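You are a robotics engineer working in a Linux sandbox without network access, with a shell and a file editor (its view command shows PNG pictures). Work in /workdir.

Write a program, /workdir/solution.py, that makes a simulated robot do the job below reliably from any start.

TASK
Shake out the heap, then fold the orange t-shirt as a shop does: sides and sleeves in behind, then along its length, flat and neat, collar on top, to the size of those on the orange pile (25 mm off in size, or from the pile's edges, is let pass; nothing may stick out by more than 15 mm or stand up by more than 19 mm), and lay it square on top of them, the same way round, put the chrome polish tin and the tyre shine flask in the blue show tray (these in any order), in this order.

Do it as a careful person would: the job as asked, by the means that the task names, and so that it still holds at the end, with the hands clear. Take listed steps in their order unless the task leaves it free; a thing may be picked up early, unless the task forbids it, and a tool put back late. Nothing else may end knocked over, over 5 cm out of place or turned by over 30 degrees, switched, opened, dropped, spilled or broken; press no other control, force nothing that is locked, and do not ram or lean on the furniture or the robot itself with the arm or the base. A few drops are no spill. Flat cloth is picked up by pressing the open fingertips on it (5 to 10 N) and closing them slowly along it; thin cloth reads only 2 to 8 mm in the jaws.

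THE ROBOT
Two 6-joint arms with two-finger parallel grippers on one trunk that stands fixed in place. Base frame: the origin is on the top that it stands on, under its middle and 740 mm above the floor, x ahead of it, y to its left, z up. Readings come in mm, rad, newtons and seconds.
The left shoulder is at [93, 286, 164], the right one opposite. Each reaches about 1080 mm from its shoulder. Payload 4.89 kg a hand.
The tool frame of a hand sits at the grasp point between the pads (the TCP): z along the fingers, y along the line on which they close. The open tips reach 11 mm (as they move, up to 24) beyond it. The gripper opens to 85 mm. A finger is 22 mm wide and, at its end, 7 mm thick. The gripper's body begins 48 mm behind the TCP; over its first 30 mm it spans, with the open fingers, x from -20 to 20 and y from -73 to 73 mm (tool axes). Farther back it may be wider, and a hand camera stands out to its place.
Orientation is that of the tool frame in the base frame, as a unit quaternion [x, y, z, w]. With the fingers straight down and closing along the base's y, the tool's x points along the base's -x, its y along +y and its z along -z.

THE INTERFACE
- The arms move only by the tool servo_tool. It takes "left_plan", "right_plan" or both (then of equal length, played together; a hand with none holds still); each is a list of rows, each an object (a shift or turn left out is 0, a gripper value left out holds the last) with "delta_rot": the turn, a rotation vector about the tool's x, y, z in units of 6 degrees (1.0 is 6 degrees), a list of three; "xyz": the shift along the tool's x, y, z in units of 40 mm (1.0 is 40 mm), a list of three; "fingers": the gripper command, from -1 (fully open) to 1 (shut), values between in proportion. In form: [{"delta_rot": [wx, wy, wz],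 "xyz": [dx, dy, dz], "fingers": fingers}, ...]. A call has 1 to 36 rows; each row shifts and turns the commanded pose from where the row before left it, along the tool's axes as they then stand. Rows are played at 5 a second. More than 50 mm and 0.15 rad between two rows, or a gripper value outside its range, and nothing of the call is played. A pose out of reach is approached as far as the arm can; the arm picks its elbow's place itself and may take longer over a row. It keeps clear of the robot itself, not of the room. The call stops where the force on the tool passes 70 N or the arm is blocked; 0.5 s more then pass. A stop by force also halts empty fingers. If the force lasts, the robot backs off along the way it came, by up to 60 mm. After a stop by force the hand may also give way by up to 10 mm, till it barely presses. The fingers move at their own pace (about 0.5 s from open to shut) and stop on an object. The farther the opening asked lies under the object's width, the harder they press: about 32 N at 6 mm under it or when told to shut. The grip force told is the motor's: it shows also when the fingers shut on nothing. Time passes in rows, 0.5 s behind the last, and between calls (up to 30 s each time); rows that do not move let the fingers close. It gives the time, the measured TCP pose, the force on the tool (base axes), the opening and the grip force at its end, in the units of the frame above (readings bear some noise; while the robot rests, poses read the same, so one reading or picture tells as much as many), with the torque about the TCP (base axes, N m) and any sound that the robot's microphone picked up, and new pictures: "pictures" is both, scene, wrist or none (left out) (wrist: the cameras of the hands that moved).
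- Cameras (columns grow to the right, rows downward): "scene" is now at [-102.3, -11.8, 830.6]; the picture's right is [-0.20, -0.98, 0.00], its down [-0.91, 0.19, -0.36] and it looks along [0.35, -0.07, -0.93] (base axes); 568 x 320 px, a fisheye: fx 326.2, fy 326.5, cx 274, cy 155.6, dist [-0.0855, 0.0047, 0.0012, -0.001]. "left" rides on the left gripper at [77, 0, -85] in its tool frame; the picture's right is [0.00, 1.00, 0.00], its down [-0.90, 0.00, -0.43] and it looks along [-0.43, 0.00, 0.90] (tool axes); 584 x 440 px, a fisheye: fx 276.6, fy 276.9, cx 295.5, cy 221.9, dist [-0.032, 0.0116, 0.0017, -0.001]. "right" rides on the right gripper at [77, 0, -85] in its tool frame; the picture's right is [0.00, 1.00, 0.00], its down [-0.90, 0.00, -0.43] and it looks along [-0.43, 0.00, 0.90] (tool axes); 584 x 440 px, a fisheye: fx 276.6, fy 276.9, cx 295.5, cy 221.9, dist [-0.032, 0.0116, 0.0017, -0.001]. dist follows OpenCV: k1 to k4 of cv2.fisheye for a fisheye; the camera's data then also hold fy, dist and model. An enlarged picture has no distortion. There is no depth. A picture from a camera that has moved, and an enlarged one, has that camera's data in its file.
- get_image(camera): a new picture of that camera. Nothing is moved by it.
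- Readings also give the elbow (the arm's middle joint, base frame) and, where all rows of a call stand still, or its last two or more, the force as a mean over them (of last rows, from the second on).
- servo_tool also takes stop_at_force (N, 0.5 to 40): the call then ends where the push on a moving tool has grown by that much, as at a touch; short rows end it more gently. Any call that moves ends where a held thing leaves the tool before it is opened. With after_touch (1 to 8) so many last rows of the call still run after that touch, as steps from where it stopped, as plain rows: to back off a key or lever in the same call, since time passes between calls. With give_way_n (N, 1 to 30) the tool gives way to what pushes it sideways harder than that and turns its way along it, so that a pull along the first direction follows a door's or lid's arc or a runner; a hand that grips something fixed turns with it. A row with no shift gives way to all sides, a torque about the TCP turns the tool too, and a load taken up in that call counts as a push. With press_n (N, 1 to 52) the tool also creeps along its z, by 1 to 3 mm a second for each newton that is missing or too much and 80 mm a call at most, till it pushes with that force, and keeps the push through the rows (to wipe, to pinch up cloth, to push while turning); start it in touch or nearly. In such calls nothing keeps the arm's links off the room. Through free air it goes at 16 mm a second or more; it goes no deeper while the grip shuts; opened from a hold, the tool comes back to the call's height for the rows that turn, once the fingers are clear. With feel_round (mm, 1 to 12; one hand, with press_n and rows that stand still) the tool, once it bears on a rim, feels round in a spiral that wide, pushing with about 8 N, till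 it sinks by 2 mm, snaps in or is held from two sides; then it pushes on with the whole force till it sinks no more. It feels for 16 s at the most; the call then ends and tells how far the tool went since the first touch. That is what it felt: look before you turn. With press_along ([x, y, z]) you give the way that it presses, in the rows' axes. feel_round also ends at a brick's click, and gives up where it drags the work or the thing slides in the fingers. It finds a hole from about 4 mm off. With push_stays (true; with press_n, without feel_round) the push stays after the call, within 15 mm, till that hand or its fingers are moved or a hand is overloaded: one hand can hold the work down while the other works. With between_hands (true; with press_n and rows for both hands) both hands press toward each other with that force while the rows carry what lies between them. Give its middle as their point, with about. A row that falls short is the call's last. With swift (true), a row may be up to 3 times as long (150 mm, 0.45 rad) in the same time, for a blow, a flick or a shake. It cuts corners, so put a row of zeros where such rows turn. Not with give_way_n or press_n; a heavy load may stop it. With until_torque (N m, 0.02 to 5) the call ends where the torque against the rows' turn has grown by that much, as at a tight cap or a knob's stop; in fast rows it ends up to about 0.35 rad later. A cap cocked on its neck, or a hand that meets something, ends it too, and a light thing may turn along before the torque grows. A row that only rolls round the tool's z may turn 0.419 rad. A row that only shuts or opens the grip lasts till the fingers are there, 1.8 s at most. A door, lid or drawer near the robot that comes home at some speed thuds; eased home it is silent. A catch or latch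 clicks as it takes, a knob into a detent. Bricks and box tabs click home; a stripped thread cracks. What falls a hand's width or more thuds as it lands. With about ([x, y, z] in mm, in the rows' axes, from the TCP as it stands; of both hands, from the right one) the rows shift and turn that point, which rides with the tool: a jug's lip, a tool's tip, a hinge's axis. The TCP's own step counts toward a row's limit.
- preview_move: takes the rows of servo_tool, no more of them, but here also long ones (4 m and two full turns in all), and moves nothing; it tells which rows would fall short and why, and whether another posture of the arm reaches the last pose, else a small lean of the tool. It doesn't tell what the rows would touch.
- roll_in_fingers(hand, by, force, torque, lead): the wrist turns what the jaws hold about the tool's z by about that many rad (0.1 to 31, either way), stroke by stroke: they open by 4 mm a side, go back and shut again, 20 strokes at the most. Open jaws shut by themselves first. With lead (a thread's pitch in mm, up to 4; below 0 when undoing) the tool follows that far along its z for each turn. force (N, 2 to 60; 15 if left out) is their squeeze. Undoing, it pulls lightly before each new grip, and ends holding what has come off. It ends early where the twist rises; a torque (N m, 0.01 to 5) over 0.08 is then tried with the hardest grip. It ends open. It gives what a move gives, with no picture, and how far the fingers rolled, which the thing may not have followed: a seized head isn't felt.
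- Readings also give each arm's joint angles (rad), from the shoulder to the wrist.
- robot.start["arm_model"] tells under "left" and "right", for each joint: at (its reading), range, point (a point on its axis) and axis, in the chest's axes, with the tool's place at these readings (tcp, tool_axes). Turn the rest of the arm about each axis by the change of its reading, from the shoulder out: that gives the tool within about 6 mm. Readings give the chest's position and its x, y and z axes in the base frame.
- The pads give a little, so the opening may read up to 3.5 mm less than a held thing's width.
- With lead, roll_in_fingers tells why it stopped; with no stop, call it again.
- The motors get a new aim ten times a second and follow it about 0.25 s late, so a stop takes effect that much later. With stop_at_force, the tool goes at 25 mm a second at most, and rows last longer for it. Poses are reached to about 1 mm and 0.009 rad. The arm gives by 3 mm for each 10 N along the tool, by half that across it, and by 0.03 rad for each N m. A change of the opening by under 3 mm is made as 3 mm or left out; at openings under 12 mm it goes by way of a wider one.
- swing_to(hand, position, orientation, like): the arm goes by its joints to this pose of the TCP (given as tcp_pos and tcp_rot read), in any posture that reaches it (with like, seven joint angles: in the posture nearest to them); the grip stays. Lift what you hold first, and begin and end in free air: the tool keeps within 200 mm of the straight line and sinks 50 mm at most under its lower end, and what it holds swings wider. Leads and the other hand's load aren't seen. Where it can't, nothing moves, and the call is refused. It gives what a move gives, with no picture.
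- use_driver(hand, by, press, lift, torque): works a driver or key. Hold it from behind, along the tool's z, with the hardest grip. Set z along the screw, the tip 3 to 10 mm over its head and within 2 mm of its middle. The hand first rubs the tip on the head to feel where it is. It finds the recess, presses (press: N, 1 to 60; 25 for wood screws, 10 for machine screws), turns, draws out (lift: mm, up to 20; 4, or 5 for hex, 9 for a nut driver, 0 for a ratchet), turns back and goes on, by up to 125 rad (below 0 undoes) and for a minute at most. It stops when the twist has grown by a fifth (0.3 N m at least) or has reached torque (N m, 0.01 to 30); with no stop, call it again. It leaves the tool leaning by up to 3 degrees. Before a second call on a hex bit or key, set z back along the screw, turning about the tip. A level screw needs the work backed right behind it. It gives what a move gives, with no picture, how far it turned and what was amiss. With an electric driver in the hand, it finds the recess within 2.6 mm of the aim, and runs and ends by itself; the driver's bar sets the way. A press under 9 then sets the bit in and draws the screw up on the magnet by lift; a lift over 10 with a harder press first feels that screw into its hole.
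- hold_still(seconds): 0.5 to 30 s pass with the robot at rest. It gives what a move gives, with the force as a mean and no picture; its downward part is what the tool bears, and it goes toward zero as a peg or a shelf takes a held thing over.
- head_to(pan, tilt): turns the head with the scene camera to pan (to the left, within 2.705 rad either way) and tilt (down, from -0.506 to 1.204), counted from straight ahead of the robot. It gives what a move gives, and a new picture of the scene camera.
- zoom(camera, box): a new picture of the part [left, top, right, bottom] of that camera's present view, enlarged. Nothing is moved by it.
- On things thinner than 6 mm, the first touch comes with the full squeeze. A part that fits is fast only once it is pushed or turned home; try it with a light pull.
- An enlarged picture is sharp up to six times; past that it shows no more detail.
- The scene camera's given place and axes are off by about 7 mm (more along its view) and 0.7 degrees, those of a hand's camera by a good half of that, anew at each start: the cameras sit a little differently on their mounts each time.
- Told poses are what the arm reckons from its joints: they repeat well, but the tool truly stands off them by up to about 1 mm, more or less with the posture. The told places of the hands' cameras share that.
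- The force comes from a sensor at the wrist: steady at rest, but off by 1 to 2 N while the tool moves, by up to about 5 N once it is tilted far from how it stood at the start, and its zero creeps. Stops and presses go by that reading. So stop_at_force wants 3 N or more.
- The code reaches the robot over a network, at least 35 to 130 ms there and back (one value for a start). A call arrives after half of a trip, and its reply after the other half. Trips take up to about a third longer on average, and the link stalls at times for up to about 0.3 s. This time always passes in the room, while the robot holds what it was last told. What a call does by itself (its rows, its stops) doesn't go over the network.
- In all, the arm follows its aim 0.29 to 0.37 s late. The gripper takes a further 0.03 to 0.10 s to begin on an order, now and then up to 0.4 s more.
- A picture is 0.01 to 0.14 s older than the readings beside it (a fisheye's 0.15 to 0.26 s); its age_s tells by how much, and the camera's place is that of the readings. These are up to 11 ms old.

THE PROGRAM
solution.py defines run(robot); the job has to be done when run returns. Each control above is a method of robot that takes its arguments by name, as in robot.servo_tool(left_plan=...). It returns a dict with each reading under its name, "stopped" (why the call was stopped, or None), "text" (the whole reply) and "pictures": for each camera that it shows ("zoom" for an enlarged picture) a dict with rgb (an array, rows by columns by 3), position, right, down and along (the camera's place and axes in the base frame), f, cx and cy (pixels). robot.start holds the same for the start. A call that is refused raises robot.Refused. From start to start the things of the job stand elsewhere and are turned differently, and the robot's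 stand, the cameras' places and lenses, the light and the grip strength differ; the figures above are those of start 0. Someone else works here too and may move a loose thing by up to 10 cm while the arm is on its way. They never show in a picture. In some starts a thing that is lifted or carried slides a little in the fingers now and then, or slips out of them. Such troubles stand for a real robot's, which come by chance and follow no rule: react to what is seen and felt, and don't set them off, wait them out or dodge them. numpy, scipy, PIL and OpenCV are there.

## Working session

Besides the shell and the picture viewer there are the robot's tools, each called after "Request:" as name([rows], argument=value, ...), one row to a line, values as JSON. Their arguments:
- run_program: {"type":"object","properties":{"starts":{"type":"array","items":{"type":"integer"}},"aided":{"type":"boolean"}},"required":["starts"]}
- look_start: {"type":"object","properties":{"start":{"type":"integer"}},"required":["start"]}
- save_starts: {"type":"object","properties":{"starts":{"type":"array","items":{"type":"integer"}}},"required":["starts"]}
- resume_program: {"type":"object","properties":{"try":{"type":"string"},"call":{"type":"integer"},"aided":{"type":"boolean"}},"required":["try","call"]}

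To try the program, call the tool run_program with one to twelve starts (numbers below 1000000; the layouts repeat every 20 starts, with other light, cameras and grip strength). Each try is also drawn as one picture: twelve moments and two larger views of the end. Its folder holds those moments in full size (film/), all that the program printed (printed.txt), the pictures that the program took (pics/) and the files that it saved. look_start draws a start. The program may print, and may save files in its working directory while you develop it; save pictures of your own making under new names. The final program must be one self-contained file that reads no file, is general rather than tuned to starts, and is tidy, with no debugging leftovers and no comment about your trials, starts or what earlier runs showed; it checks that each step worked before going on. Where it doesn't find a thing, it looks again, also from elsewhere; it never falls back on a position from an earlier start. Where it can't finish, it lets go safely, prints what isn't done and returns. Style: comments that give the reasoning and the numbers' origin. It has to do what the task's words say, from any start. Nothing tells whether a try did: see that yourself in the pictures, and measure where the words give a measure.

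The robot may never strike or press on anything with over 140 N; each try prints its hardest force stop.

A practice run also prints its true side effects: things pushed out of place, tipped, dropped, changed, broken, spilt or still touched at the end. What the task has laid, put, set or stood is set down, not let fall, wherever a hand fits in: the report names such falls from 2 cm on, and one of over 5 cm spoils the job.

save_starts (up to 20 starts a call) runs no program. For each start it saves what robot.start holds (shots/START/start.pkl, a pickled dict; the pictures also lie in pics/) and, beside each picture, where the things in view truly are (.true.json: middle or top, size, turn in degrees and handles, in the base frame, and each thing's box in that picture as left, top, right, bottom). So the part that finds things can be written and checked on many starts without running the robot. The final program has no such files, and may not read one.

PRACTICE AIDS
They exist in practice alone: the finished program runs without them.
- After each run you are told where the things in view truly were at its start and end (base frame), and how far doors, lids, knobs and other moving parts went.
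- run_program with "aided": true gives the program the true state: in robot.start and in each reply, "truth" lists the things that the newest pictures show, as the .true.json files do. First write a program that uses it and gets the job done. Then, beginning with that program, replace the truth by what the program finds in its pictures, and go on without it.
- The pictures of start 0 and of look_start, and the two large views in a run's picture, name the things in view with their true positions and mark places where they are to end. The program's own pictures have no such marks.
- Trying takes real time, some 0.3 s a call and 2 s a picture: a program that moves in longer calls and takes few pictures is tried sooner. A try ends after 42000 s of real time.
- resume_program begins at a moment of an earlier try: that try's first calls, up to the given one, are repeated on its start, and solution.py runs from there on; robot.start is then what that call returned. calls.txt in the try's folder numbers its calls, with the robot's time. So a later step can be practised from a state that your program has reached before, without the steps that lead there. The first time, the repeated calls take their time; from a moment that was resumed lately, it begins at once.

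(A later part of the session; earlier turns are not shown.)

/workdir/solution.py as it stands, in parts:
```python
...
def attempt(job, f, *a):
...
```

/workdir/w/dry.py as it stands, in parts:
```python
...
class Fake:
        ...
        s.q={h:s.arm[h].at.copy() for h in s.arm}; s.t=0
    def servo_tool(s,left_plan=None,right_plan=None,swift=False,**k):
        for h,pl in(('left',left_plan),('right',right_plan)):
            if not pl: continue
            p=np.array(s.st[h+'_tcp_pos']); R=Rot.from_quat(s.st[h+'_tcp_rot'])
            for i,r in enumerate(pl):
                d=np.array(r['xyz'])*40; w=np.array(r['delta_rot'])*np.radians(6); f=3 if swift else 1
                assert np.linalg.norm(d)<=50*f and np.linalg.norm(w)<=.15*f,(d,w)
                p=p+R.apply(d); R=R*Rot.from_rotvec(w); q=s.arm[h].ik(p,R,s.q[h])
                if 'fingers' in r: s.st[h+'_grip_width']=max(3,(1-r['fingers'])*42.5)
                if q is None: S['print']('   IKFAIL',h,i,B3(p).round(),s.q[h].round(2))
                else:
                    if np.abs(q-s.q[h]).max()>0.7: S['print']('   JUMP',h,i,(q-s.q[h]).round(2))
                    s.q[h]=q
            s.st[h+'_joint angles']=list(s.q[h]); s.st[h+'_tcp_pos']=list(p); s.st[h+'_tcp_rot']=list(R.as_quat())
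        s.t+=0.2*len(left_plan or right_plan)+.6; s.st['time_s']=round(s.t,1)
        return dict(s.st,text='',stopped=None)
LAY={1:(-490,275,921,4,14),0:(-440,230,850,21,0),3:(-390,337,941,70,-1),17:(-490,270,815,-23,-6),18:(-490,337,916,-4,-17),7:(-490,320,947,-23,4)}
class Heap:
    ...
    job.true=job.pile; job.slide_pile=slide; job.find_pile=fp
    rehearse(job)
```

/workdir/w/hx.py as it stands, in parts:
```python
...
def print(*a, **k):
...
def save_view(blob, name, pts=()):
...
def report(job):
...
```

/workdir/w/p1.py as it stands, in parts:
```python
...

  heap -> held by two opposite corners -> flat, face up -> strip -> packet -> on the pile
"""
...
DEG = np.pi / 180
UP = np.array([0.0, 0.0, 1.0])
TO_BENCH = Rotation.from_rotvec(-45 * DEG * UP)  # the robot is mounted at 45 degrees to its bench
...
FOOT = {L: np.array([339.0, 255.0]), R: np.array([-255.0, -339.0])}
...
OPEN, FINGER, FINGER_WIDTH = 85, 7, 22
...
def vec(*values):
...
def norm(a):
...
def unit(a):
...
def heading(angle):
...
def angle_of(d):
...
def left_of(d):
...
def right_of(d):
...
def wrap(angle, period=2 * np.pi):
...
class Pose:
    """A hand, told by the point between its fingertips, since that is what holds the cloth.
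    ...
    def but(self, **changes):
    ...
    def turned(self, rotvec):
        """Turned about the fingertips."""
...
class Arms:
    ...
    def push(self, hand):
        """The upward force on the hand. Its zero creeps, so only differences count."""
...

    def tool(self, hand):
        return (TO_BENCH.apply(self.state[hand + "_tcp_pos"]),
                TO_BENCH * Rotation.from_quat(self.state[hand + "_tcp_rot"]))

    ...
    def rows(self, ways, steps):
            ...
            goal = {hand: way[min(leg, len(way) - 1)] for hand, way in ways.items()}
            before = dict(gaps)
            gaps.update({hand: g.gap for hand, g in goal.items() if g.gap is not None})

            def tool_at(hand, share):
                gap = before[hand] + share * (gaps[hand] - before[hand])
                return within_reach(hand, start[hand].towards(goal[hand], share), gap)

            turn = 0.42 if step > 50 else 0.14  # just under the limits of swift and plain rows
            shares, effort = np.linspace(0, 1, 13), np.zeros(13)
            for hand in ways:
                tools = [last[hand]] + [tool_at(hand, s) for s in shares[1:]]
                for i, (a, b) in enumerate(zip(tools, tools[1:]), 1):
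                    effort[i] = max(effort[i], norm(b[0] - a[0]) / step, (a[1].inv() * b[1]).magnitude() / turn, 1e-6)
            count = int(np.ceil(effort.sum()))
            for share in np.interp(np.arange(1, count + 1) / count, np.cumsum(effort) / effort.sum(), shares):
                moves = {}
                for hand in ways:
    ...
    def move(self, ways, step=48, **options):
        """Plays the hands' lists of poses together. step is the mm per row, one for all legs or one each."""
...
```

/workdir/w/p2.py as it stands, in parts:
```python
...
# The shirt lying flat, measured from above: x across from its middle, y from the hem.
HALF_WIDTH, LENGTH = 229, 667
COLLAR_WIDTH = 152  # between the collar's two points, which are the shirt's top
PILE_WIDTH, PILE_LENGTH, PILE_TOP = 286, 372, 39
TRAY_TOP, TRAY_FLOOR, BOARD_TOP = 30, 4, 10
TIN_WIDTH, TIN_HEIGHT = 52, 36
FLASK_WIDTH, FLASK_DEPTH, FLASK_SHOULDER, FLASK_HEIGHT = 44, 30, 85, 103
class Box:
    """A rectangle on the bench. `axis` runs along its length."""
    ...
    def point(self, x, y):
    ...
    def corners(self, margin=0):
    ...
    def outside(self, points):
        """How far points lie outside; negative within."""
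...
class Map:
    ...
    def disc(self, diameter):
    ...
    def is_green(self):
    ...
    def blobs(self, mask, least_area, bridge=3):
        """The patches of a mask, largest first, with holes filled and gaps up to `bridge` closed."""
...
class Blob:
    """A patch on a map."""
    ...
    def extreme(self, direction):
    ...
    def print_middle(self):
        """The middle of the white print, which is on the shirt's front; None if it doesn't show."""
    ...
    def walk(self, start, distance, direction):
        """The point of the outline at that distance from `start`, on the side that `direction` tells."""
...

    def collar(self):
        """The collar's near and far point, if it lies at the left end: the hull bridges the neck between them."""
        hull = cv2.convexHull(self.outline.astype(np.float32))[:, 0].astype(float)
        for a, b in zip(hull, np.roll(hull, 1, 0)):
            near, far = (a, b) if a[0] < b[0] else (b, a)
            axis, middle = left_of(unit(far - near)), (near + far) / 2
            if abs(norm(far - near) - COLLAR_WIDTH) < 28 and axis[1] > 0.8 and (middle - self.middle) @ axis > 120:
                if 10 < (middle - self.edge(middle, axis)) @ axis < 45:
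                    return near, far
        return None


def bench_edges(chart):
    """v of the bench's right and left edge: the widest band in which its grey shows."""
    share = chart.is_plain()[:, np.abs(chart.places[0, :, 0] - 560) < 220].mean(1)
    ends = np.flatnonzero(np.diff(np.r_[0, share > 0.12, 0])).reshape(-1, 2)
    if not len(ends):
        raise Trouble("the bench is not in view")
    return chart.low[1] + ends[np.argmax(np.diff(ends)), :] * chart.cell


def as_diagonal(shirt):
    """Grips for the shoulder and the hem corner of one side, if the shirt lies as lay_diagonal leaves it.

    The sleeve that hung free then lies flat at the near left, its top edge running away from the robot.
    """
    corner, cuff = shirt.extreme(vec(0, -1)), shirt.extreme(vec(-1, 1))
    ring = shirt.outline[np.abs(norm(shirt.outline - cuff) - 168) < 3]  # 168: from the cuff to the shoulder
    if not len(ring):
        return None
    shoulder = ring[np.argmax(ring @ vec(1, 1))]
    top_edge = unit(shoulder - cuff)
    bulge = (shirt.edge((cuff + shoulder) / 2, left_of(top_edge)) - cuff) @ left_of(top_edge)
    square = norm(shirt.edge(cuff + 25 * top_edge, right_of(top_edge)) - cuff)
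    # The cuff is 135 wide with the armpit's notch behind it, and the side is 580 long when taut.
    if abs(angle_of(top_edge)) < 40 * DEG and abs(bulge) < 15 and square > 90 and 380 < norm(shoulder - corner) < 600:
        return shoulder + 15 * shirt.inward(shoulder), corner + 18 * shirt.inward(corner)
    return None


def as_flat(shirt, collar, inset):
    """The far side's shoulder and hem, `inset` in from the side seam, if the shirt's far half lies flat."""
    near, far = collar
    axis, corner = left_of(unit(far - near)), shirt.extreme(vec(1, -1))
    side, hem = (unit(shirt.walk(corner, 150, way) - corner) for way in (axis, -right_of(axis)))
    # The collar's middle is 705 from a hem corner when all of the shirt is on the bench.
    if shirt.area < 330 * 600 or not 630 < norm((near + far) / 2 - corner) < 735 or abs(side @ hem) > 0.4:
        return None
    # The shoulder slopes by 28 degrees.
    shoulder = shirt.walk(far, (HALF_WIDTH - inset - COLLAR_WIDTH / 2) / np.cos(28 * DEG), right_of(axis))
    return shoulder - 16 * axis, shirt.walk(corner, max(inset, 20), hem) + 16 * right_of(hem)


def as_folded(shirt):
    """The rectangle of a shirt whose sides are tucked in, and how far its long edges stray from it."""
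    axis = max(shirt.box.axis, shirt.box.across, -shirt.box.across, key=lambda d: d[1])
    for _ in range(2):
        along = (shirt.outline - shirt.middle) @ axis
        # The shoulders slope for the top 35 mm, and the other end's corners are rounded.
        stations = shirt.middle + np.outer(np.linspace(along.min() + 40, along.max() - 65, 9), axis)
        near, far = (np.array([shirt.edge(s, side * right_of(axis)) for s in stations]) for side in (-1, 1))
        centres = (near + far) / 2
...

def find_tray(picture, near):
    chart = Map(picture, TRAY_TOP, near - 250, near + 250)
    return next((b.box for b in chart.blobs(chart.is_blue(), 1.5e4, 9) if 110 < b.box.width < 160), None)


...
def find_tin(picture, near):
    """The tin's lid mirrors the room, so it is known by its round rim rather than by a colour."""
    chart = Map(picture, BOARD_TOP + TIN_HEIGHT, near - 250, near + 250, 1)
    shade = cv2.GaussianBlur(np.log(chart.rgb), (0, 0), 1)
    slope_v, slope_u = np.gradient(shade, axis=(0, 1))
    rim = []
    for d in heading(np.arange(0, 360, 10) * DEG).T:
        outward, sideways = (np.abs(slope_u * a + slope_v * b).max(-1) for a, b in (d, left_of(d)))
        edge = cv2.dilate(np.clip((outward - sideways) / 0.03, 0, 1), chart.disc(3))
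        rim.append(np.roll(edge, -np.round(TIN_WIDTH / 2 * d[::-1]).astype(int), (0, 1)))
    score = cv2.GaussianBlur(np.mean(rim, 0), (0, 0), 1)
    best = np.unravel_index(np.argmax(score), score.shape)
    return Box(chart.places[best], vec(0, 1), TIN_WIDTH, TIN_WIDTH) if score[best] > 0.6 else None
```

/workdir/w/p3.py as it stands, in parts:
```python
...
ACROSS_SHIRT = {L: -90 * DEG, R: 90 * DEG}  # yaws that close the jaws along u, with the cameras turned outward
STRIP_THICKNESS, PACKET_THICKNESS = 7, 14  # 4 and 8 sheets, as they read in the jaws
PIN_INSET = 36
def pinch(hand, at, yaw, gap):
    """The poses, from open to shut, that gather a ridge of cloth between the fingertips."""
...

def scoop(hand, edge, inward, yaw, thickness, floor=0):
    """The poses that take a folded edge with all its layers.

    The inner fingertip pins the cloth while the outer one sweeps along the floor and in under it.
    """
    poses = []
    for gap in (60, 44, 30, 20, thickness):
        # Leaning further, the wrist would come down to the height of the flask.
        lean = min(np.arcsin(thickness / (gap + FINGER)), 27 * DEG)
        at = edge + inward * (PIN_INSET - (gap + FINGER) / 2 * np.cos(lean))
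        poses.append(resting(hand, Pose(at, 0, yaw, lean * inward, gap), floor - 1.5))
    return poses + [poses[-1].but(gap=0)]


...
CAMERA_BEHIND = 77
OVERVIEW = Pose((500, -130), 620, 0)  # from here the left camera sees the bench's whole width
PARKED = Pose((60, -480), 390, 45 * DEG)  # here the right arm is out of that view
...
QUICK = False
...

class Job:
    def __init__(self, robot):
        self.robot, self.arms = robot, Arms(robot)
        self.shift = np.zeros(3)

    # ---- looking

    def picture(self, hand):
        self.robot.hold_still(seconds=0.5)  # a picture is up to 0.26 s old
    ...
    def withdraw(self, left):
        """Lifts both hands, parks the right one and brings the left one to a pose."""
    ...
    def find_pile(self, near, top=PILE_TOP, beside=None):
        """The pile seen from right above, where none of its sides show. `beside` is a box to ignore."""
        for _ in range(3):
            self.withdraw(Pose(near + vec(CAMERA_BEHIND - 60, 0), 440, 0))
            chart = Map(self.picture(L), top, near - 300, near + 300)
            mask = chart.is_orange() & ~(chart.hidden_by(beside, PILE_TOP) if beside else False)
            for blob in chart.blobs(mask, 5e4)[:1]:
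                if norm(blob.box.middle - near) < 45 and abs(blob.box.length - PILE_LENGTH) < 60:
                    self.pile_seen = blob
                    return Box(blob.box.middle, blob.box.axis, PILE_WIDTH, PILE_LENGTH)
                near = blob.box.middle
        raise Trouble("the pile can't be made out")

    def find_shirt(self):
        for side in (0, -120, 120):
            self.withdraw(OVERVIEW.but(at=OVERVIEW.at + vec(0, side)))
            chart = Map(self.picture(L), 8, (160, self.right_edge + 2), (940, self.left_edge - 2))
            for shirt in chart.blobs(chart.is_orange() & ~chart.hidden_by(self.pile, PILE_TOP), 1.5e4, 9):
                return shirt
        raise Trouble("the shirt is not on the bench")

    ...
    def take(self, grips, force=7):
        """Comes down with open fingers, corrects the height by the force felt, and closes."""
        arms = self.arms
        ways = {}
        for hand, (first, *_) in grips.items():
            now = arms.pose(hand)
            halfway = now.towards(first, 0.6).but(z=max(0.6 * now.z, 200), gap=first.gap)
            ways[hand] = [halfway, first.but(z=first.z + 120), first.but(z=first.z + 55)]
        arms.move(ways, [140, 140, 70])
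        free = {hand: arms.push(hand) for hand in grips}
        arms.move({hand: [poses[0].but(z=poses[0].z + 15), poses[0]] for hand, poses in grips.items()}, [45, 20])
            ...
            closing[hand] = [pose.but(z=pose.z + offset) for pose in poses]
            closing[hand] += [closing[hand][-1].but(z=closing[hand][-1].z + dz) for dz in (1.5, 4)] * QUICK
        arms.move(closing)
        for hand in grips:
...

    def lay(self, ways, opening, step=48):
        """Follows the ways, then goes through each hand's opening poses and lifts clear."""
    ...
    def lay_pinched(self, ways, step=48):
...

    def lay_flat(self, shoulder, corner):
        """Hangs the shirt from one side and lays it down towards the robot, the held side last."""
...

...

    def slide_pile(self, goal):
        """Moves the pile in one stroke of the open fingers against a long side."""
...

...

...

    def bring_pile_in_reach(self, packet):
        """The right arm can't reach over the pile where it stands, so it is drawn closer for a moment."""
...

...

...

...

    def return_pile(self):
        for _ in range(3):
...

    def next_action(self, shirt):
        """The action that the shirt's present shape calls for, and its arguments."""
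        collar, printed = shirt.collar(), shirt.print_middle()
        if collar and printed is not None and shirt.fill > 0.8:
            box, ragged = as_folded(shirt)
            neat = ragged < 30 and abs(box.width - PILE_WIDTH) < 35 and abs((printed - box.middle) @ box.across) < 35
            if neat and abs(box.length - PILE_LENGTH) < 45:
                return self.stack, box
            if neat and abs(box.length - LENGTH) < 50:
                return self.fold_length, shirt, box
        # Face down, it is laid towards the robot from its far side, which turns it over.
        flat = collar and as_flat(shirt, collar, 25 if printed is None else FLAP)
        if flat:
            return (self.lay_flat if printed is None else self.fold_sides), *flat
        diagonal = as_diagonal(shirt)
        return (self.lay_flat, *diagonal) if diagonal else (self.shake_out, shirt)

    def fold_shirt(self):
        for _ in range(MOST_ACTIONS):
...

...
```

View /workdir/w/t.png

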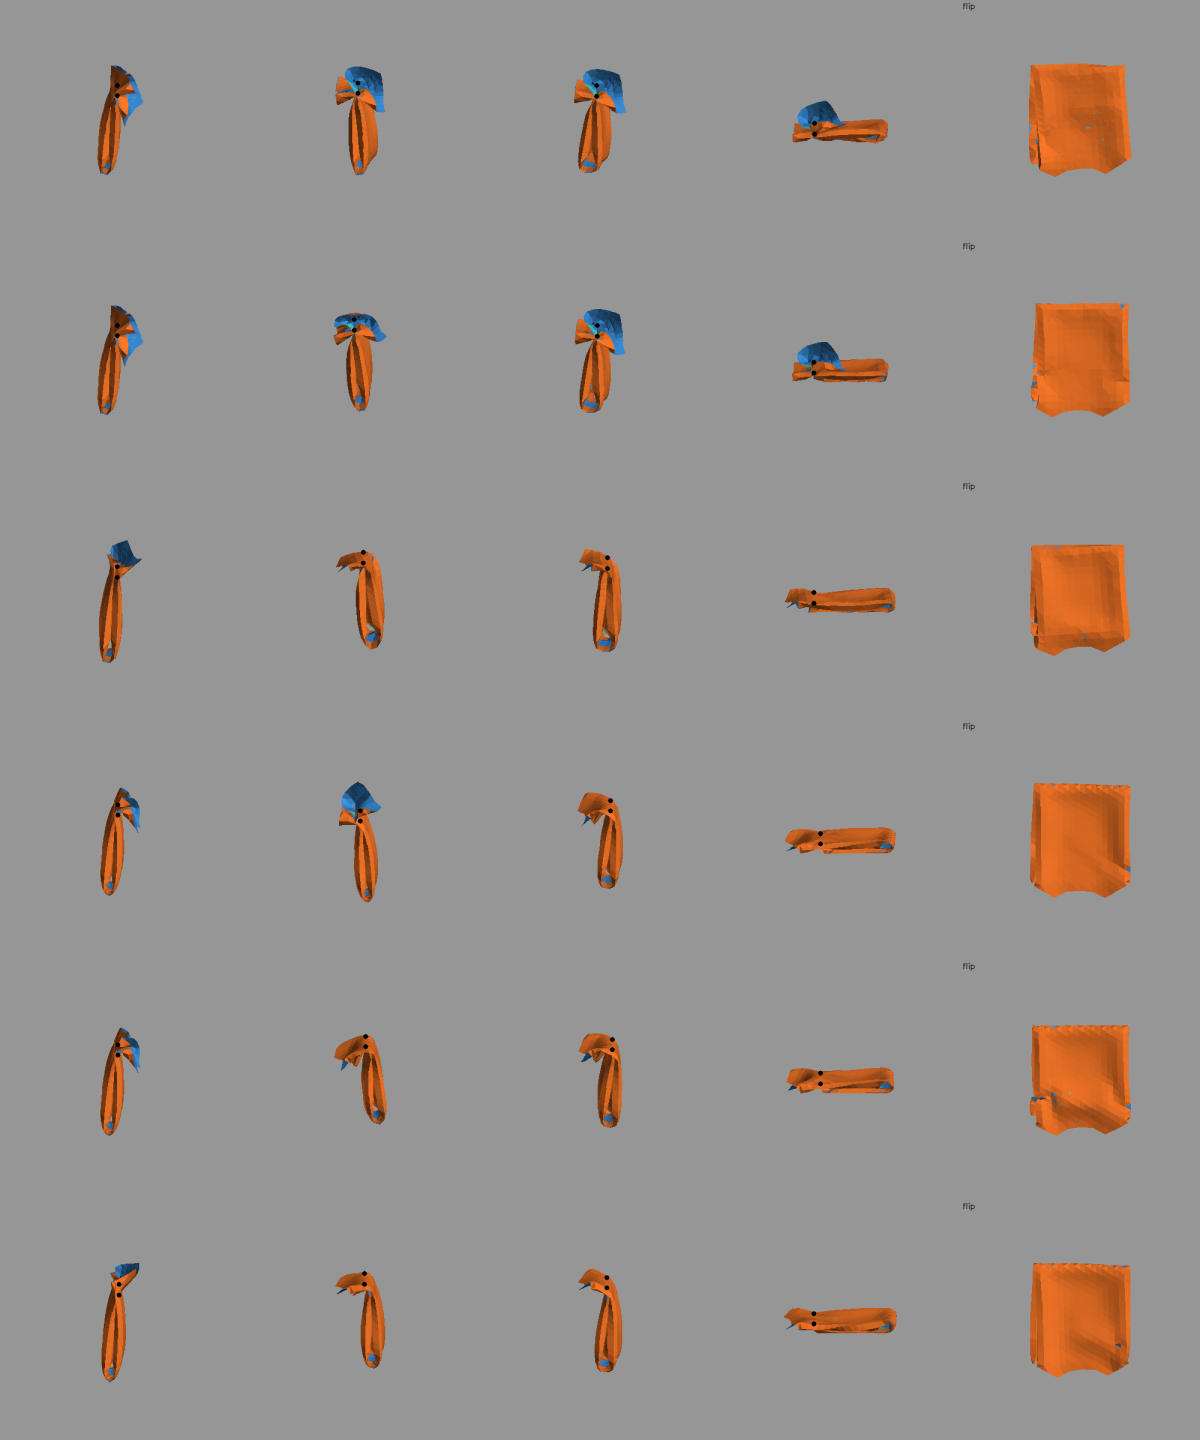

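```bash
cd /workdir && cp w/p3.py w/p3_010.py && cp w/p2.py w/p2_010.py && python3 - <<'E'
import re
# ---------------- p1
s=open('w/p1.py').read()
s=s.replace("heap -> held by two opposite corners -> flat, face up -> strip -> packet -> on the pile",
 "heap -> diagonal -> face down, far side folded -> strip -> packet -> turned round -> on the pile")
s=s.replace("""            turn = 0.42 if step > 50 else 0.14  # just under the limits of swift and plain rows
""","""            turn = np.clip(step / 340, 0.14, 0.42)  # just under the limits of plain and swift rows
""")
s=s.replace("""    def tool(self, hand):
""","""    def moment(self, hand):
        return TO_BENCH.apply(self.state[hand + "_moment"])

    def tool(self, hand):
""",1)
open('w/p1.py','w').write(s)
# ---------------- p2
s=open('w/p2.py').read()
s=s.replace("""HALF_WIDTH, LENGTH = 229, 667
""","""HALF_WIDTH, HALF_SPAN, LENGTH = 229, 352, 667  # to the side seam, to the sleeve's tip, to the collar's points
""")
a=s.index("    def collar(self):"); b=s.index("def bench_edges")
s=s[:a]+'''    def collar(self):
        """The middle between the collar's points and the way it faces: the hull bridges the neck there."""
        hull = cv2.convexHull(self.outline.astype(np.float32))[:, 0].astype(float)
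        found = []
        for a, b in zip(hull, np.roll(hull, 1, 0)):
            top, axis = (a + b) / 2, left_of(unit(b - a))
            axis = axis * np.sign((top - self.middle) @ axis)
            if abs(norm(b - a) - COLLAR_WIDTH) < 30 and unit(top - self.middle) @ axis > 0.9:
                found.append((abs((top - self.edge(top, axis)) @ axis - NECK_DEPTH), top, axis))
        misfit, *collar = min(found, key=lambda entry: entry[0], default=[np.inf])
        return collar if misfit < 14 else None


'''+s[b:]
s=s.replace("COLLAR_WIDTH = 152  # between the collar's two points, which are the shirt's top","COLLAR_WIDTH, NECK_DEPTH = 152, 23  # between the collar's points")
s=s.replace("PILE_WIDTH, PILE_LENGTH, PILE_TOP = 286, 372, 39\n","PILE_WIDTH, PILE_LENGTH, PILE_TOP = 286, 372, 39\nFOLD_X = PILE_WIDTH / 2\n")
a=s.index("def as_diagonal"); b=s.index("def find_tray")
s=s[:a]+'''def as_diagonal(shirt):
    """Grips for lay_face_down and the shirt's axis at the first, if it lies as lay_diagonal leaves it.

    The sleeve that hung free then lies flat at the near left, its top edge running away from the robot.
    """
    corner, cuff = shirt.extreme(vec(0, -1)), shirt.extreme(vec(-1, 1))
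    if norm(shirt.outline - cuff).max() < 400:
        return None
    # From the sleeve's tip it is 254 to where the side fold meets the shoulder, at 34 degrees to the hem.
    shoulder = shirt.walk(cuff, 254, vec(1, 1))
    top_edge = unit(shoulder - cuff)
    axis = heading(angle_of(top_edge) + 56 * DEG)
    bulge = (shirt.edge((cuff + shoulder) / 2, left_of(top_edge)) - cuff) @ left_of(top_edge)
    square = norm(shirt.edge(cuff + 25 * top_edge, right_of(top_edge)) - cuff)
    # The cuff is 135 wide with the armpit's notch behind it.
    if abs(angle_of(top_edge)) < 40 * DEG and abs(bulge - 5) < 17 and square > 90 and 400 < norm(shoulder - corner) < 650:
        return shoulder - 20 * axis, corner + 18 * shirt.inward(corner), axis
    return None


def as_flat(shirt, top, axis):
    """The same grips on a shirt that lies either face up, if its near half is spread out."""
    across = right_of(axis)
    corner = shirt.extreme(-across - 1.5 * axis)
    side, hem = (unit(shirt.walk(corner, 150, way) - corner) for way in (axis, across))
    # With one side folded in it still covers 250000 mm^2, and its collar's middle is 705 from a hem corner.
    if axis[1] < 0.8 or shirt.area < 215000 or not 630 < norm(top - corner) < 735 or abs(side @ hem) > 0.4:
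        return None
    shoulder = shirt.edge(top - FOLD_X * across, axis)
    return shoulder - 20 * axis, corner + 18 * shirt.inward(corner), axis


def as_half_folded(shirt, top, axis):
    """A point of the far fold, its direction, and the near sleeve's tip and hem corner, if all lie right."""
    for _ in range(2):
        fold = np.array([shirt.edge(top - y * axis, right_of(axis)) for y in np.linspace(70, 570, 9)])
        axis = unit(fold[:4].mean(0) - fold[5:].mean(0))
    across = right_of(axis)
    tip, corner = shirt.extreme(-across), shirt.extreme(-across - 1.5 * axis)
    places = (np.array([fold.mean(0), tip, corner]) - top) @ across
    if np.ptp(fold @ across) < 35 and np.abs(places - (FOLD_X, -HALF_SPAN, -HALF_WIDTH)).max() < 40:
        return fold.mean(0), axis, tip, corner
    return None


def as_folded(shirt, axis):
    """The rectangle of a shirt whose sides are folded in, and how far its outline strays from it."""
    for _ in range(2):
        along = (shirt.outline - shirt.middle) @ axis
        # The shoulders slope for the top 35 mm, and the other end's corners are rounded.
        stations = shirt.middle + np.outer(np.linspace(along.min() + 40, along.max() - 65, 9), axis)
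        sides = [np.array([shirt.edge(s, side * right_of(axis)) for s in stations]) for side in (-1, 1)]
        centres = np.mean(sides, 0)
        axis = unit(centres[5:].mean(0) - centres[:4].mean(0))
    middle, across = centres.mean(0), right_of(axis)
    bottom = np.mean([shirt.edge(middle + x * across, -axis) for x in np.linspace(-80, 80, 5)], 0) @ axis
    top = (shirt.outline @ axis).max()
    box = Box(middle + ((top + bottom) / 2 - middle @ axis) * axis, axis, norm(sides[1] - sides[0]).mean(), top - bottom)
    return box, max(np.abs(box.outside(np.vstack(sides))).max(), box.outside(shirt.outline).max())


'''+s[b:]
s=s.replace("""    score = cv2.GaussianBlur(np.mean(rim, 0), (0, 0), 1)
""","""    score = cv2.GaussianBlur(np.mean(rim, 0), (0, 0), 1)
    for flask in chart.blobs(chart.is_green(), 300, 25):  # from above it is nearly as round
        score[cv2.dilate(np.uint8(flask.mask), chart.disc(24)) > 0] = 0
""")
open('w/p2.py','w').write(s)

# ---------------- p3
s=open('w/p3.py').read()
a=s.index("OVERVIEW = Pose"); b=s.index("class Job")
s=s[:a]+'''OVERVIEW = Pose((460, -130), 620, 0)  # from here the left camera sees the bench's whole width
PARKED = Pose((60, -480), 390, 45 * DEG)  # here the right arm is out of that view

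SIDE_SPAN = 600  # from the shoulder's grip to the hem corner's
HEM_FLAP_BACK = 55
FOLD_WIDTH = 296
HEM_TRAVEL = 245
TURN_FORCE, TURN_LAG = 15, 0.04
ROLL_OVER = 185
CARRY_BEYOND_HEM = 25
FOOT_FROM_EDGE = 130
CARRY_REACH = 1050
MOST_ACTIONS = 30


'''+s[b:]
s=s.replace("""            for blob in chart.blobs(mask, 5e4)[:1]:
                if norm(blob.box.middle - near) < 45 and abs(blob.box.length - PILE_LENGTH) < 60:
                    self.pile_seen = blob
                    return Box(blob.box.middle, blob.box.axis, PILE_WIDTH, PILE_LENGTH)
                near = blob.box.middle
""","""            for blob in chart.blobs(mask, 5e4)[:1]:
                box = blob.box
                if norm(box.middle - near) < 45 and abs(box.length - PILE_LENGTH) < 60:
                    self.pile_seen = blob
                    axis = max(box.axis, box.across, -box.across, key=lambda d: d[1])
                    return Box(box.middle, axis, PILE_WIDTH, PILE_LENGTH)
                near = box.middle
""")
s=s.replace("(160, self.right_edge + 2), (940,","(90, self.right_edge + 2), (940,")
s=s.replace("""            closing[hand] += [closing[hand][-1].but(z=closing[hand][-1].z + dz) for dz in (1.5, 4)] * QUICK
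""","")
a=s.index("    def lay_flat(self"); b=s.index("    def slide_pile")
s=s[:a]+'''    def far_fold_site(self):
        """Where the far fold is to lie: its hem end and its direction."""
        def drawback(site):
            hem, axis = site
            across = right_of(axis)
            top_edge = hem + np.linspace(LENGTH * axis - 219 * across, 490 * axis - 495 * across, 15)
            clashes = (25 - self.pile.outside(hem + np.outer(np.arange(0, 640, 10), axis)).min(),
                       self.things_end + 25 - (hem - (FOLD_X + HALF_WIDTH) * across)[0],
                       88 - norm(top_edge - FOOT[L]).min())
            overhang = self.right_edge + 38 - hem[1] + max((FOLD_X + HALF_WIDTH) * across[1], 0)
            # The further out, the less of the near sleeve comes to lie on the tray.
            return 10 * np.maximum(clashes, 0).sum() + abs(overhang) + 300 * abs(axis[0]) - 0.2 * hem[0]

        # The right hand reaches out to u = 730 at the hem.
        return min(((vec(u, self.right_edge + dv), heading(degrees * DEG)) for u in range(560, 731, 10)
                    for dv in range(-60, 61, 10) for degrees in range(84, 99, 2)), key=drawback)

    def lay_face_down(self, shoulder, corner, shoulder_axis):
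        """Hangs the shirt from one side and lays it down away from the robot, which turns it over.

        The left hand holds it on the fold line, so that sleeve hangs in by itself and comes to lie on top.
        """
        self.take({L: pinch(L, shoulder, angle_of(-shoulder_axis), 45), R: pinch(R, corner, ACROSS_SHIRT[R], 45)})
        hem, axis = self.far_fold_site()
        across = right_of(axis)
        # The lower sleeve hangs 120 below the body. It touches down first, further in, and so lies outward.
        stages = [  # of the left hand and of the right one: how far beyond the fold, how high
            (-330, 470, -330, 540), (-520, 520, -390, 590), (-520, 485, -390, 555), (-390, 385, -385, 458),
            (-300, 300, -297, 372), (-180, 185, -180, 258), (-30, 35, 5, 95), (-5, 14, -15, 62), (0, 10, -HEM_FLAP_BACK, 16)]
        ways = {L: [self.arms.pose(L).but(z=170)], R: [self.arms.pose(R).but(z=210)]}
        for left_x, left_z, right_x, right_z in stages:
            length = np.sqrt(SIDE_SPAN ** 2 - (left_x - right_x) ** 2 - (left_z - right_z) ** 2)
            left = hem + left_x * across + (14 + length) * axis
            # Both hands give way to the right while the left one passes its own foot.
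            give = vec(0, min(FOOT[L][1] - 112 + 0.45 * max(left[0] - 370, 0) - left[1], 0))
            ways[L].append(Pose(left + give, left_z, angle_of(-axis)))
            ways[R].append(Pose(hem + right_x * across + 14 * axis + give, right_z, angle_of(axis)))
        self.lay_pinched(ways, [80, 80, 70, 20, 48, 48, 48, 48, 35, 30])

    # ---- folding

    def fold_side(self, shirt, fold, axis, tip, corner):
        """Turns the near side over like a page, by its sleeve's tip and its hem corner."""
        across = right_of(axis)
        grips = {L: tip + 18 * shirt.inward(tip), R: corner + 18 * shirt.inward(corner)}
        grips[R] += max(self.right_edge + 18 - grips[R][1], 0) * axis
        self.take({hand: pinch(hand, at, ACROSS_SHIRT[hand] + angle_of(across), 45) for hand, at in grips.items()})
        ways = {}
        for hand, at in grips.items():
            radius = (fold - at) @ across - FOLD_WIDTH
            # The arc is flatter than a circle, so that it doesn't lift the body.
            ways[hand] = [Pose(at + radius * (1 - np.cos(a)) * across, 3 + 0.75 * radius * np.sin(a) + 10 * a / np.pi,
                               ACROSS_SHIRT[hand] + angle_of(across), -25 * DEG * a / np.pi * across)
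                          for a in np.linspace(0, np.pi, 7)[1:]]
        self.lay(ways, {hand: [way[-1].but(z=way[-1].z + dz, gap=35) for dz in (3, 6, 10)] for hand, way in ways.items()})

    def slide_shirt(self, axis, places, turns):
        """Presses the left hand's open fingers on the cloth, which holds to them better than to the bench."""
        arms = self.arms
        midway = angle_of(places[0] - FOOT[L]) + 14 * DEG  # the yaw at the middle of the wrist's range
        yaw = midway + wrap(angle_of(axis) + turns[-1] / 2 - midway, np.pi) - turns[-1] / 2
        down = Pose(places[0], 9, yaw, gap=OPEN)
        arms.move({L: [down.but(z=160), down.but(z=70)]}, [140, 70])
        free, free_moment = arms.push(L), arms.moment(L)
        arms.move({L: [down.but(z=25), down]}, [45, 20])
        for _ in range(3):
            force, moment = arms.push(L) - free, (arms.moment(L) - free_moment) @ vec(*heading(yaw), 0)
            # The fingers stand 46 mm from the middle. Each has to bear a quarter at least, or the cloth pivots.
            if abs(force - TURN_FORCE) < 5 and abs(moment) < 0.023 * force:
                break
            now = arms.pose(L).turned(0.04 * moment * vec(*heading(yaw), 0))
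            arms.move({L: [now.but(z=now.z + 0.3 * (force - TURN_FORCE))] * 2})
        now = arms.pose(L)
        way = [now.turned(turn * UP).but(at=at, yaw=now.yaw + turn) for at, turn in zip(places, turns)]
        arms.move({L: way[1:] + [way[-1].but(z=now.z + 20), way[-1].but(z=90)]}, [40] * len(way) + [48])

    def fold_hem(self, shirt, strip):
        """Turns the hem end over onto the back, after drawing the strip clear of the left arm by it."""
        axis, across = strip.axis, strip.across
        edges = {hand: shirt.edge(strip.point(side * (strip.width / 2 - 42), 0), -axis) for hand, side in ((L, 1), (R, -1))}
        lacking = self.right_edge + 28 - min(edge[1] for edge in edges.values())
        if lacking > 0:  # the outer fingers need that much of the bench
            at = strip.point(0, strip.length / 2 - 260)
            return self.slide_shirt(axis, [at, at + (lacking + max(LENGTH - strip.length, 0) + 12) * axis], [0, 0])
        grips = {hand: scoop(hand, edges[hand], axis, angle_of(across) - np.pi * (hand == L), STRIP_THICKNESS, inset=32)
                 for hand in (L, R)}
        self.take(grips, 5)
        stages = [  # how far towards the collar, how high, and how far the fingers point that way
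            (-50, 60, 27), (-230, 130, 20), (-120, 180, 10), (70, 180, -10), (HEM_TRAVEL - 55, 120, -25), (HEM_TRAVEL, 35, -30)]
        ways = {hand: [held.but(at=held.at + y * axis, z=z, lean=lean * DEG * axis) for y, z, lean in stages]
                for hand, (*_, held) in grips.items()}
        self.lay(ways, {hand: [way[-1].but(at=way[-1].at + y * axis, z=z, gap=35) for y, z in ((0, 37), (5, 40), (25, 55))]
                        for hand, way in ways.items()})

    def turn_packet(self, packet):
        """Turns its collar to the right, so that turning it over brings the collar to the left, like the pile's."""
        # Its rounded corners sweep a circle of 228. They may hang over the bench's edge for a moment.
        home = vec(self.things_end + 228, self.right_edge + 215)
        sites = [home - vec(0, dv) for dv in range(-30, 60, 5)]
        site = next((site for site in sites if self.pile.outside(site + 228 * heading(np.arange(0, 2, 0.05)).T).min() > 5), sites[-1])
        turn = wrap(-90 * DEG - angle_of(packet.axis) + 30 * DEG) - 30 * DEG
        turns = np.linspace(0, turn * (1 + TURN_LAG), int(abs(turn) / (33 * DEG)) + 2)
        self.slide_shirt(packet.axis, [packet.middle] + [site] * len(turns) + [home], [0, *turns, turns[-1]])

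    # ---- onto the pile

'''+s[b:]
a=s.index("    def bring_pile_in_reach"); b=s.index("    def return_pile")
s=s[:a]+'''    def bring_pile_in_reach(self, packet, grip_y):
        """The right arm can't reach over the pile where it stands, so it is drawn closer for a moment."""
        def reach(pile):
            return max(norm(pile.point(PIN_INSET - packet.width / 2, y) - FOOT[R]) for y in (-packet.length / 2, grip_y))

        def drawback(goal):
            rim = np.array([goal.point(-goal.width / 2, y) for y in np.linspace(-0.5, 0.5, 20) * goal.length])
            clashes = (reach(goal) - CARRY_REACH, 12 - packet.outside(rim).min())
            return np.maximum(clashes, 0).sum() + 0.05 * norm(goal.middle - pile.middle)

        self.pile = self.find_pile(self.pile.middle, beside=packet)
        for _ in range(2):
            pile = self.pile
            if reach(pile) < CARRY_REACH + 15:
                return
            start = angle_of(pile.axis)
            goals = [Box(pile.middle + travel * left_of(heading(start + turn / 2)), heading(start + turn), pile.width, pile.length)
                     for travel in range(15, 220, 5) for turn in np.linspace(0, 115 * travel / 127 ** 2, 9)
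                     if start + turn < 112 * DEG or turn == 0]
            goal = min(goals, key=drawback)
            self.slide_pile(goal)
            self.pile = self.find_pile(goal.middle, beside=packet)

    def stack(self, packet):
        """Takes the packet by its long sides, where the grips also hold its hem, and turns it over onto the pile.

        The hands lean inward till they point at each other, roll, and come upright again the other way round.
        """
        # The hem lies this far from the collar's points; the fold's bend takes up 11 less than it shows.
        overhang = 2 * packet.length - LENGTH + 11 + CARRY_BEYOND_HEM
        tail, grip_y = packet.length - overhang, packet.length / 2 - overhang
        self.bring_pile_in_reach(packet, grip_y)
        pile = self.pile
        lying = Box(packet.middle, -packet.axis, packet.width, packet.length)  # with its axis the way it travels
        sides = {L: 1, R: -1}

        def grips(box, y, rolled, floor=0):
            return {hand: scoop(hand, box.point(side * packet.width / 2, y), -side * box.across,
                                angle_of(box.across) + side * (-90 if rolled else 90) * DEG, PACKET_THICKNESS, floor)
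                    for hand, side in sides.items()}

        self.take(grips(lying, -grip_y, False), 5)
        landing = grip_y - tail + 25
        between = Box((lying.middle + pile.middle) / 2, unit(lying.axis + pile.axis), 0, 0)
        stages = [  # over which box, where along it, how high, how far rolled, how far leaned inward
            (lying, 20 - grip_y, 110, 18, 40), (lying, 90 - grip_y, tail + 30, 45, 60), (lying, 130 - grip_y, tail + 100, 90, 90),
            (lying, 130 - grip_y, tail + 100, 140, 70), (between, landing + 60, tail + 100, ROLL_OVER, 45),
            (pile, landing, tail + 70, 160, 30), (pile, landing, tail + PILE_TOP - 10, 150, 27),
            (pile, grip_y - 90, PILE_TOP + 90, 150, 27), (pile, grip_y, PILE_TOP + 25, 160, 27), (pile, grip_y, PILE_TOP + 3, 180, 27)]
        ways = {L: [], R: []}
        for box, y, z, roll, lean in stages:
            for hand, (*_, held) in grips(box, y, roll > 90).items():
                pose = held.but(z=held.z + z, lean=-sides[hand] * lean * DEG * box.across)
                ways[hand].append(pose.turned((180 * (roll > 90) - roll) * DEG * vec(*box.across, 0)))
        self.lay(ways, {hand: poses[-2::-1] for hand, poses in grips(pile, grip_y, True, PILE_TOP + 3).items()})

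'''+s[b:]
a=s.index("    def next_action"); b=s.index("    def fold_shirt")
s=s[:a]+'''    def next_action(self, shirt):
        """The action that the shirt's present shape calls for, and its arguments."""
        collar = shirt.collar()
        if collar and shirt.print_middle() is None and shirt.area > 80000:
            box, ragged = as_folded(shirt, collar[1])
            if ragged < 30 and abs(box.width - PILE_WIDTH) < 30:
                if abs(box.length - PILE_LENGTH) < 35:
                    return self.stack if box.axis[1] < -np.cos(15 * DEG) else self.turn_packet, box
                if box.length > 570 and box.axis[1] > 0.9:
                    return self.fold_hem, shirt, box
            half_folded = box.length > 570 and box.axis[1] > 0.9 and as_half_folded(shirt, *collar)
            if half_folded:
                return self.fold_side, shirt, *half_folded
        grips = collar and shirt.area > 150000 and as_flat(shirt, *collar) or as_diagonal(shirt)
        return (self.lay_face_down, *grips) if grips else (self.shake_out, shirt)

'''+s[b:]
s=s.replace("def scoop(hand, edge, inward, yaw, thickness, floor=0):","def scoop(hand, edge, inward, yaw, thickness, floor=0, inset=PIN_INSET):")
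s=s.replace("    for gap in (60, 44, 30, 20, thickness):","    for gap in np.linspace(inset + 22, thickness, 5):")
s=s.replace("inward * (PIN_INSET - (gap + FINGER)","inward * (inset - (gap + FINGER)")
open('w/p3.py','w').write(s)
E
cat > w/r1.py <<'E'
class Shape:
    edge, inward = Blob.edge, Blob.inward
    def __init__(s, c):
        c = np.array(c); s.outline = s.points = np.vstack([np.linspace(c[i], c[(i + 1) % len(c)], 400) for i in range(len(c))])
def rehearse(job, early=True):
    arms = job.arms; edge = job.right_edge; lane = job.lane
    real_gap = arms.gap; arms.gap = lambda h: max(real_gap(h), 3)
    job.withdraw(OVERVIEW)
    if early:
        attempt(job, job.shake_out, job.heap)
        if arms.asked[R] > 20:
            attempt(job, job.take, {R: pinch(R, vec(lane - 45, edge + 80), 77 * DEG, 60)}); attempt(job, job.lay_diagonal, 735)
        job.withdraw(OVERVIEW)
    attempt(job, job.lay_face_down, vec(lane + 50, min(edge + 560, 75)), vec(lane - 110, edge + 50), heading(64 * DEG)); job.withdraw(OVERVIEW)
    hem, a = job.far_fold_site(); c = right_of(a); o = hem - 143 * c
    P = [o + x * c + y * a for x, y in [(143, 0), (143, 632), (76, 667), (-76, 667), (-229, 586), (-352, 490), (-291, 372), (-229, 400), (-229, 0)]]
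    attempt(job, job.fold_side, Shape(P), hem + 300 * a, a, P[5], P[8]); job.withdraw(OVERVIEW)
    strip = Box(hem - 138 * c + 333 * a, a, 276, 667)
    low = strip.corners()[:, 1].min()
    if low < edge + 32:
        attempt(job, job.fold_hem, Shape(strip.corners()), strip); job.withdraw(OVERVIEW)
        strip = Box(strip.middle + (edge + 40 - low) * a, a, 276, 667)
    attempt(job, job.fold_hem, Shape(strip.corners()), strip); job.withdraw(OVERVIEW)
    packet = Box(strip.point(0, -333 + 200), a, 282, 370)
    attempt(job, job.turn_packet, packet); job.withdraw(OVERVIEW)
    packet = Box(vec(job.things_end + 228, edge + 215), heading(-85 * DEG), 282, 370)
    attempt(job, job.stack, packet)
    attempt(job, job.return_pile)
    arms.gap = real_gap
def rehearsal(job):
        job.heap = sh = job.find_shirt(); save_view(sh, 'heap')
        tip = sh.outline[np.argmax(norm(sh.outline - sh.middle))]; inward = sh.inward(tip)
        job.take({L: pinch(L, tip + 18 * inward, wrap(angle_of(inward) + 65 * DEG, np.pi) - 65 * DEG, 70)}, 6)
        p = job.arms.pose(L)
        job.arms.move({L: [p.but(z=300), Pose((640, -50), 780, 0), Pose((680, job.left_edge + 250), 780, 0), Pose((680, job.left_edge + 330), 500, 0), Pose((680, job.left_edge + 330), 100, 0), Pose((680, job.left_edge + 330), 100, 0, gap=85)]}, 140)
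        rehearse(job, False); report(job)
        attempt(job, job.put_in_tray, find_flask, FLASK_WIDTH, 55, 52, 1); attempt(job, job.put_in_tray, find_tin, TIN_WIDTH, 22, 38, -1)
        job.withdraw(OVERVIEW)
E
sed -i "s/for _n in 'survey.*split():/for _n in 'survey find_pile find_shirt put_down shake_out lay_diagonal far_fold_site lay_face_down fold_side slide_shirt fold_hem turn_packet slide_pile stack return_pile locate put_in_tray'.split():/" w/hx.py
python3 - <<'E'
s=open('/workdir/w/dry.py').read()
s=s.replace("LAY={1:(-490,275,921,4,14),0:(-440,230,850,21,0),3:(-390,337,941,70,-1),17:(-490,270,815,-23,-6),18:(-490,337,916,-4,-17),7:(-490,320,947,-23,4)}","LAY={1:(-495,275,921,4,14),0:(-445,258,850,21,0),3:(-395,337,941,70,-1),17:(-495,240,815,-23,-6),18:(-495,337,916,-4,-17),7:(-495,320,947,-23,4)}")
s=s.replace("    rehearse(job)","    rehearse(job,False)")
open('/workdir/w/dry.py','w').write(s)
E
python3 w/dry.py 7 && cut -c1-200 /tmp/dry/log.txt | sed -e 's/ F\[[^]]*\]//g; s/servo_tool/s/; s/  */ /g'
```

```text
Traceback (most recent call last):
  File "/workdir/w/dry.py", line 43, in <module>
    rehearse(job,False)
    ~~~~~~~~^^^^^^^^^^^
  File "<string>", line 1093, in rehearse
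NameError: name 'attempt' is not defined
```

```bash
cd /workdir && tail -4 w/hx.py && cat >> w/hx.py <<'E'
def attempt(job, f, *a):
    try: return f(*a)
    except (Trouble, job.robot.Refused) as e:
        print('!!! TROUBLE', f.__name__, e); job.notes.append(str(e)[:60])
E
python3 w/dry.py 7 && cut -c1-200 /tmp/dry/log.txt | sed -e 's/ F\[[^]]*\]//g; s/servo_tool/s/; s/  */ /g'
```

```text
def report(job):
    print('shift', job.shift, 'edges', job.right_edge, job.left_edge, 'things_end %.0f lane %.0f' % (job.things_end, job.lane), show(job.home))
    for n, t in job.robot.T.items():
        if t.get('size') and 'centre' in t: print('   truth', n, show(truth_box(t)), 'max u %.0f' % truth_box(t).corners()[:, 0].max())
START 7
 1 s 7 wall 0.0 t=2.0 | L [ 460. -130. 620.] y0 l0 w85.0 g0 | R [ 60. -480. 390.] y45 l0 w85.0 g0 
== lay_face_down ([605.7 65. ], [ 445.7 -445. ], [0.4 0.9]) min 0.0
 2 s 6 wall 0.0 t=3.8 | L [605.7 65. 56.4] y-116 l0 w45.0 g0 | R [ 445.7 -445. 56.4] y90 l0 w45.0 g0 
 3 s 2 wall 0.0 t=4.8 | L [605.7 65. 1.4] y-116 l0 w45.0 g0 | R [ 445.7 -445. 1.4] y90 l0 w45.0 g0 
 4 s 5 wall 0.0 t=6.4 | L [605.7 65. -0.8] y-116 l0 w3.0 g0 | R [ 445.7 -445. -0.8] y90 l0 w3.0 g0 
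== far_fold_site () min 0.0
 -> far_fold_site ([ 730. -455.], [0. 1.])
 5 s 36 wall 0.0 t=14.2 | L [730. 156.4 11. ] y-90 l0 w40.0 g0 | R [ 675. -441. 17.] y90 l6 w40.0 g0 
 6 s 3 wall 0.0 t=15.4 | L [730. 156.4 59. ] y-90 l0 w40.0 g0 | R [ 675. -441. 65.] y90 l7 w40.0 g0 
 7 s 7 wall 0.0 t=17.4 | L [ 460. -130. 620.] y0 l0 w85.0 g0 | R [ 60. -480. 390.] y45 l0 w85.0 g0 
== far_fold_site () min 0.0
 -> far_fold_site ([ 730. -455.], [0. 1.])
== fold_side (<Shape object at 0x7f87a65a9010>, [ 730. -155.], [0. 1.], [235. 35.], [ 358. -455.]) min 0.0
 8 s 6 wall 0.0 t=19.2 | L [254.2 34.9 58.1] y-111 l8 w45.0 g0 | R [ 371.3 -442.9 56.4] y90 l0 w45.0 g0 
 9 s 2 wall 0.0 t=20.2 | L [254.2 34.9 3.1] y-111 l8 w45.0 g0 | R [ 371.3 -442.9 1.4] y90 l0 w45.0 g0 
 10 s 5 wall 0.0 t=21.8 | L [254.2 34.9 0.9] y-111 l8 w3.0 g0 | R [ 371.3 -442.9 -0.8] y90 l0 w3.0 g0 
 11 s 17 wall 0.0 t=25.8 | L [615.9 29.5 68. ] y-89 l24 w35.0 g0 | R [ 496.7 -442.9 68. ] y90 l24 w35.0 g0 
 12 s 7 wall 0.0 t=27.8 | L [ 460. -130. 620.] y0 l0 w85.0 g0 | R [ 60. -480. 390.] y44 l0 w85.0 g0 
== fold_hem (<Shape object at 0x7f87afbc20d0>, Box([ 592. -122.] 0.0deg 276x667)) min 0.0
 13 s 10 wall 0.0 t=30.4 | L [ 688. -453.8 57.4] y-180 l6 w54.0 g0 | R [ 496. -453.8 57.4] y0 l6 w54.0 g0 
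 14 s 2 wall 0.0 t=31.4 | L [ 688. -453.8 2.4] y-180 l6 w54.0 g0 | R [ 496. -453.8 2.4] y0 l6 w54.0 g0 
 15 s 7 wall 0.0 t=33.4 | L [ 688. -429.7 1.7] y-180 l26 w3.0 g0 | R [ 496. -429.7 1.7] y0 l26 w3.0 g0 
 16 s 25 wall 0.0 t=39.0 | L [ 688. -159.7 100. ] y-180 l29 w35.0 g0 | R [ 496. -159.7 100. ] y0 l29 w35.0 g0 
 17 s 11 wall 0.0 t=41.8 | L [ 460. -130. 620.] y0 l0 w85.0 g0 | R [ 60. -480. 390.] y45 l0 w85.0 g0 
== turn_packet (Box([ 592. -255.] 0.0deg 282x370)) min 0.0
== slide_shirt ([0. 1.], ([ 592. -255.], [ 548. -250.], [ 548. -250.], [ 548. -250.], [ 548. -250.], [ 548. -250.], [ 548. -250.], [ 548. -250.], [ 548. -280.]), (0, 0.0, -0.5445427266222308, -1.08908
 18 s 6 wall 0.0 t=43.6 | L [ 592. -255. 70.] y90 l0 w85.0 g0 
 19 s 2 wall 0.0 t=44.6 | L [ 592. -255. 9.] y90 l0 w85.0 g0 
 20 s 2 wall 0.0 t=45.6 | L [ 592. -255. 4.5] y90 l0 w85.0 g0 
 21 s 2 wall 0.0 t=46.6 | L [ 592. -255. 0.] y90 l0 w85.0 g0 
 22 s 2 wall 0.0 t=47.6 | L [ 592. -255. -4.5] y90 l0 w85.0 g0 
 23 s 30 wall 0.0 t=54.2 | L [ 548. -280. 90.] y-97 l0 w85.0 g0 
 24 s 8 wall 0.0 t=56.4 | L [ 460. -130. 620.] y0 l0 w85.0 g0 | R [ 60. -480. 390.] y45 l0 w85.0 g0 
== stack (Box([ 548. -280.] -175.0deg 282x370)) min 0.0
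 25 s 6 wall 0.0 t=58.2 | L [964. -23. 440.] y0 l0 w85.0 g0 | R [ 60. -480. 390.] y45 l0 w85.0 g0 
== slide_pile (Box([842.7 -35.2] 9.4deg 286x372)) min 0.0
 26 s 5 wall 0.0 t=59.8 | L [1123.6 3.8 80. ] y4 l0 w85.0 g0 
 27 s 20 wall 0.0 t=64.4 | L [1016. 7.9 90. ] y9 l0 w85.0 g0 
 28 s 4 wall 0.0 t=65.8 | L [859.7 -35.2 440. ] y0 l0 w85.0 g0 | R [ 60. -480. 390.] y45 l0 w85.0 g0 
 29 s 8 wall 0.0 t=68.0 | L [ 690.8 -343.8 61.3] y95 l12 w58.0 g0 | R [ 418.4 -367.6 61.3] y-85 l12 w58.0 g0 
 30 s 2 wall 0.0 t=69.0 | L [ 690.8 -343.8 6.3] y94 l12 w58.0 g0 | R [ 418.4 -367.6 6.3] y-85 l12 w58.0 g0 
 31 s 6 wall 0.0 t=70.8 | L [ 668.5 -345.7 3.2] y94 l27 w3.0 g0 | R [ 440.8 -365.7 3.2] y-85 l27 w3.0 g0 
 32 s 36 wall 0.0 t=78.6 | L [ 981.6 -174.5 335.7] y-77 l7 w3.0 g0 | R [ 756. -211.6 335.8] y96 l49 w3.0 g0 
 33 s 20 wall 0.0 t=83.2 | L [965.3 62. 93.3] y-80 l12 w58.0 g0 | R [695.4 17.5 101.9] y99 l28 w58.0 g0 
== return_pile () min 0.0
 34 s 8 wall 0.0 t=85.4 | L [859.7 -35.2 440. ] y0 l0 w85.0 g0 | R [ 60. -480. 390.] y45 l0 w85.0 g0 
== slide_pile (Box([947. -23.] 4.0deg 286x372)) min 0.0
 35 s 5 wall 0.0 t=87.0 | L [664.7 -50. 80. ] y9 l19 w85.0 g0 
 36 s 20 wall 0.0 t=91.6 | L [768.4 -21.1 90. ] y4 l19 w85.0 g0 
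 37 s 5 wall 0.0 t=93.2 | L [964. -23. 440.] y0 l0 w85.0 g0 | R [ 60. -480. 390.] y45 l0 w85.0 g0 
```

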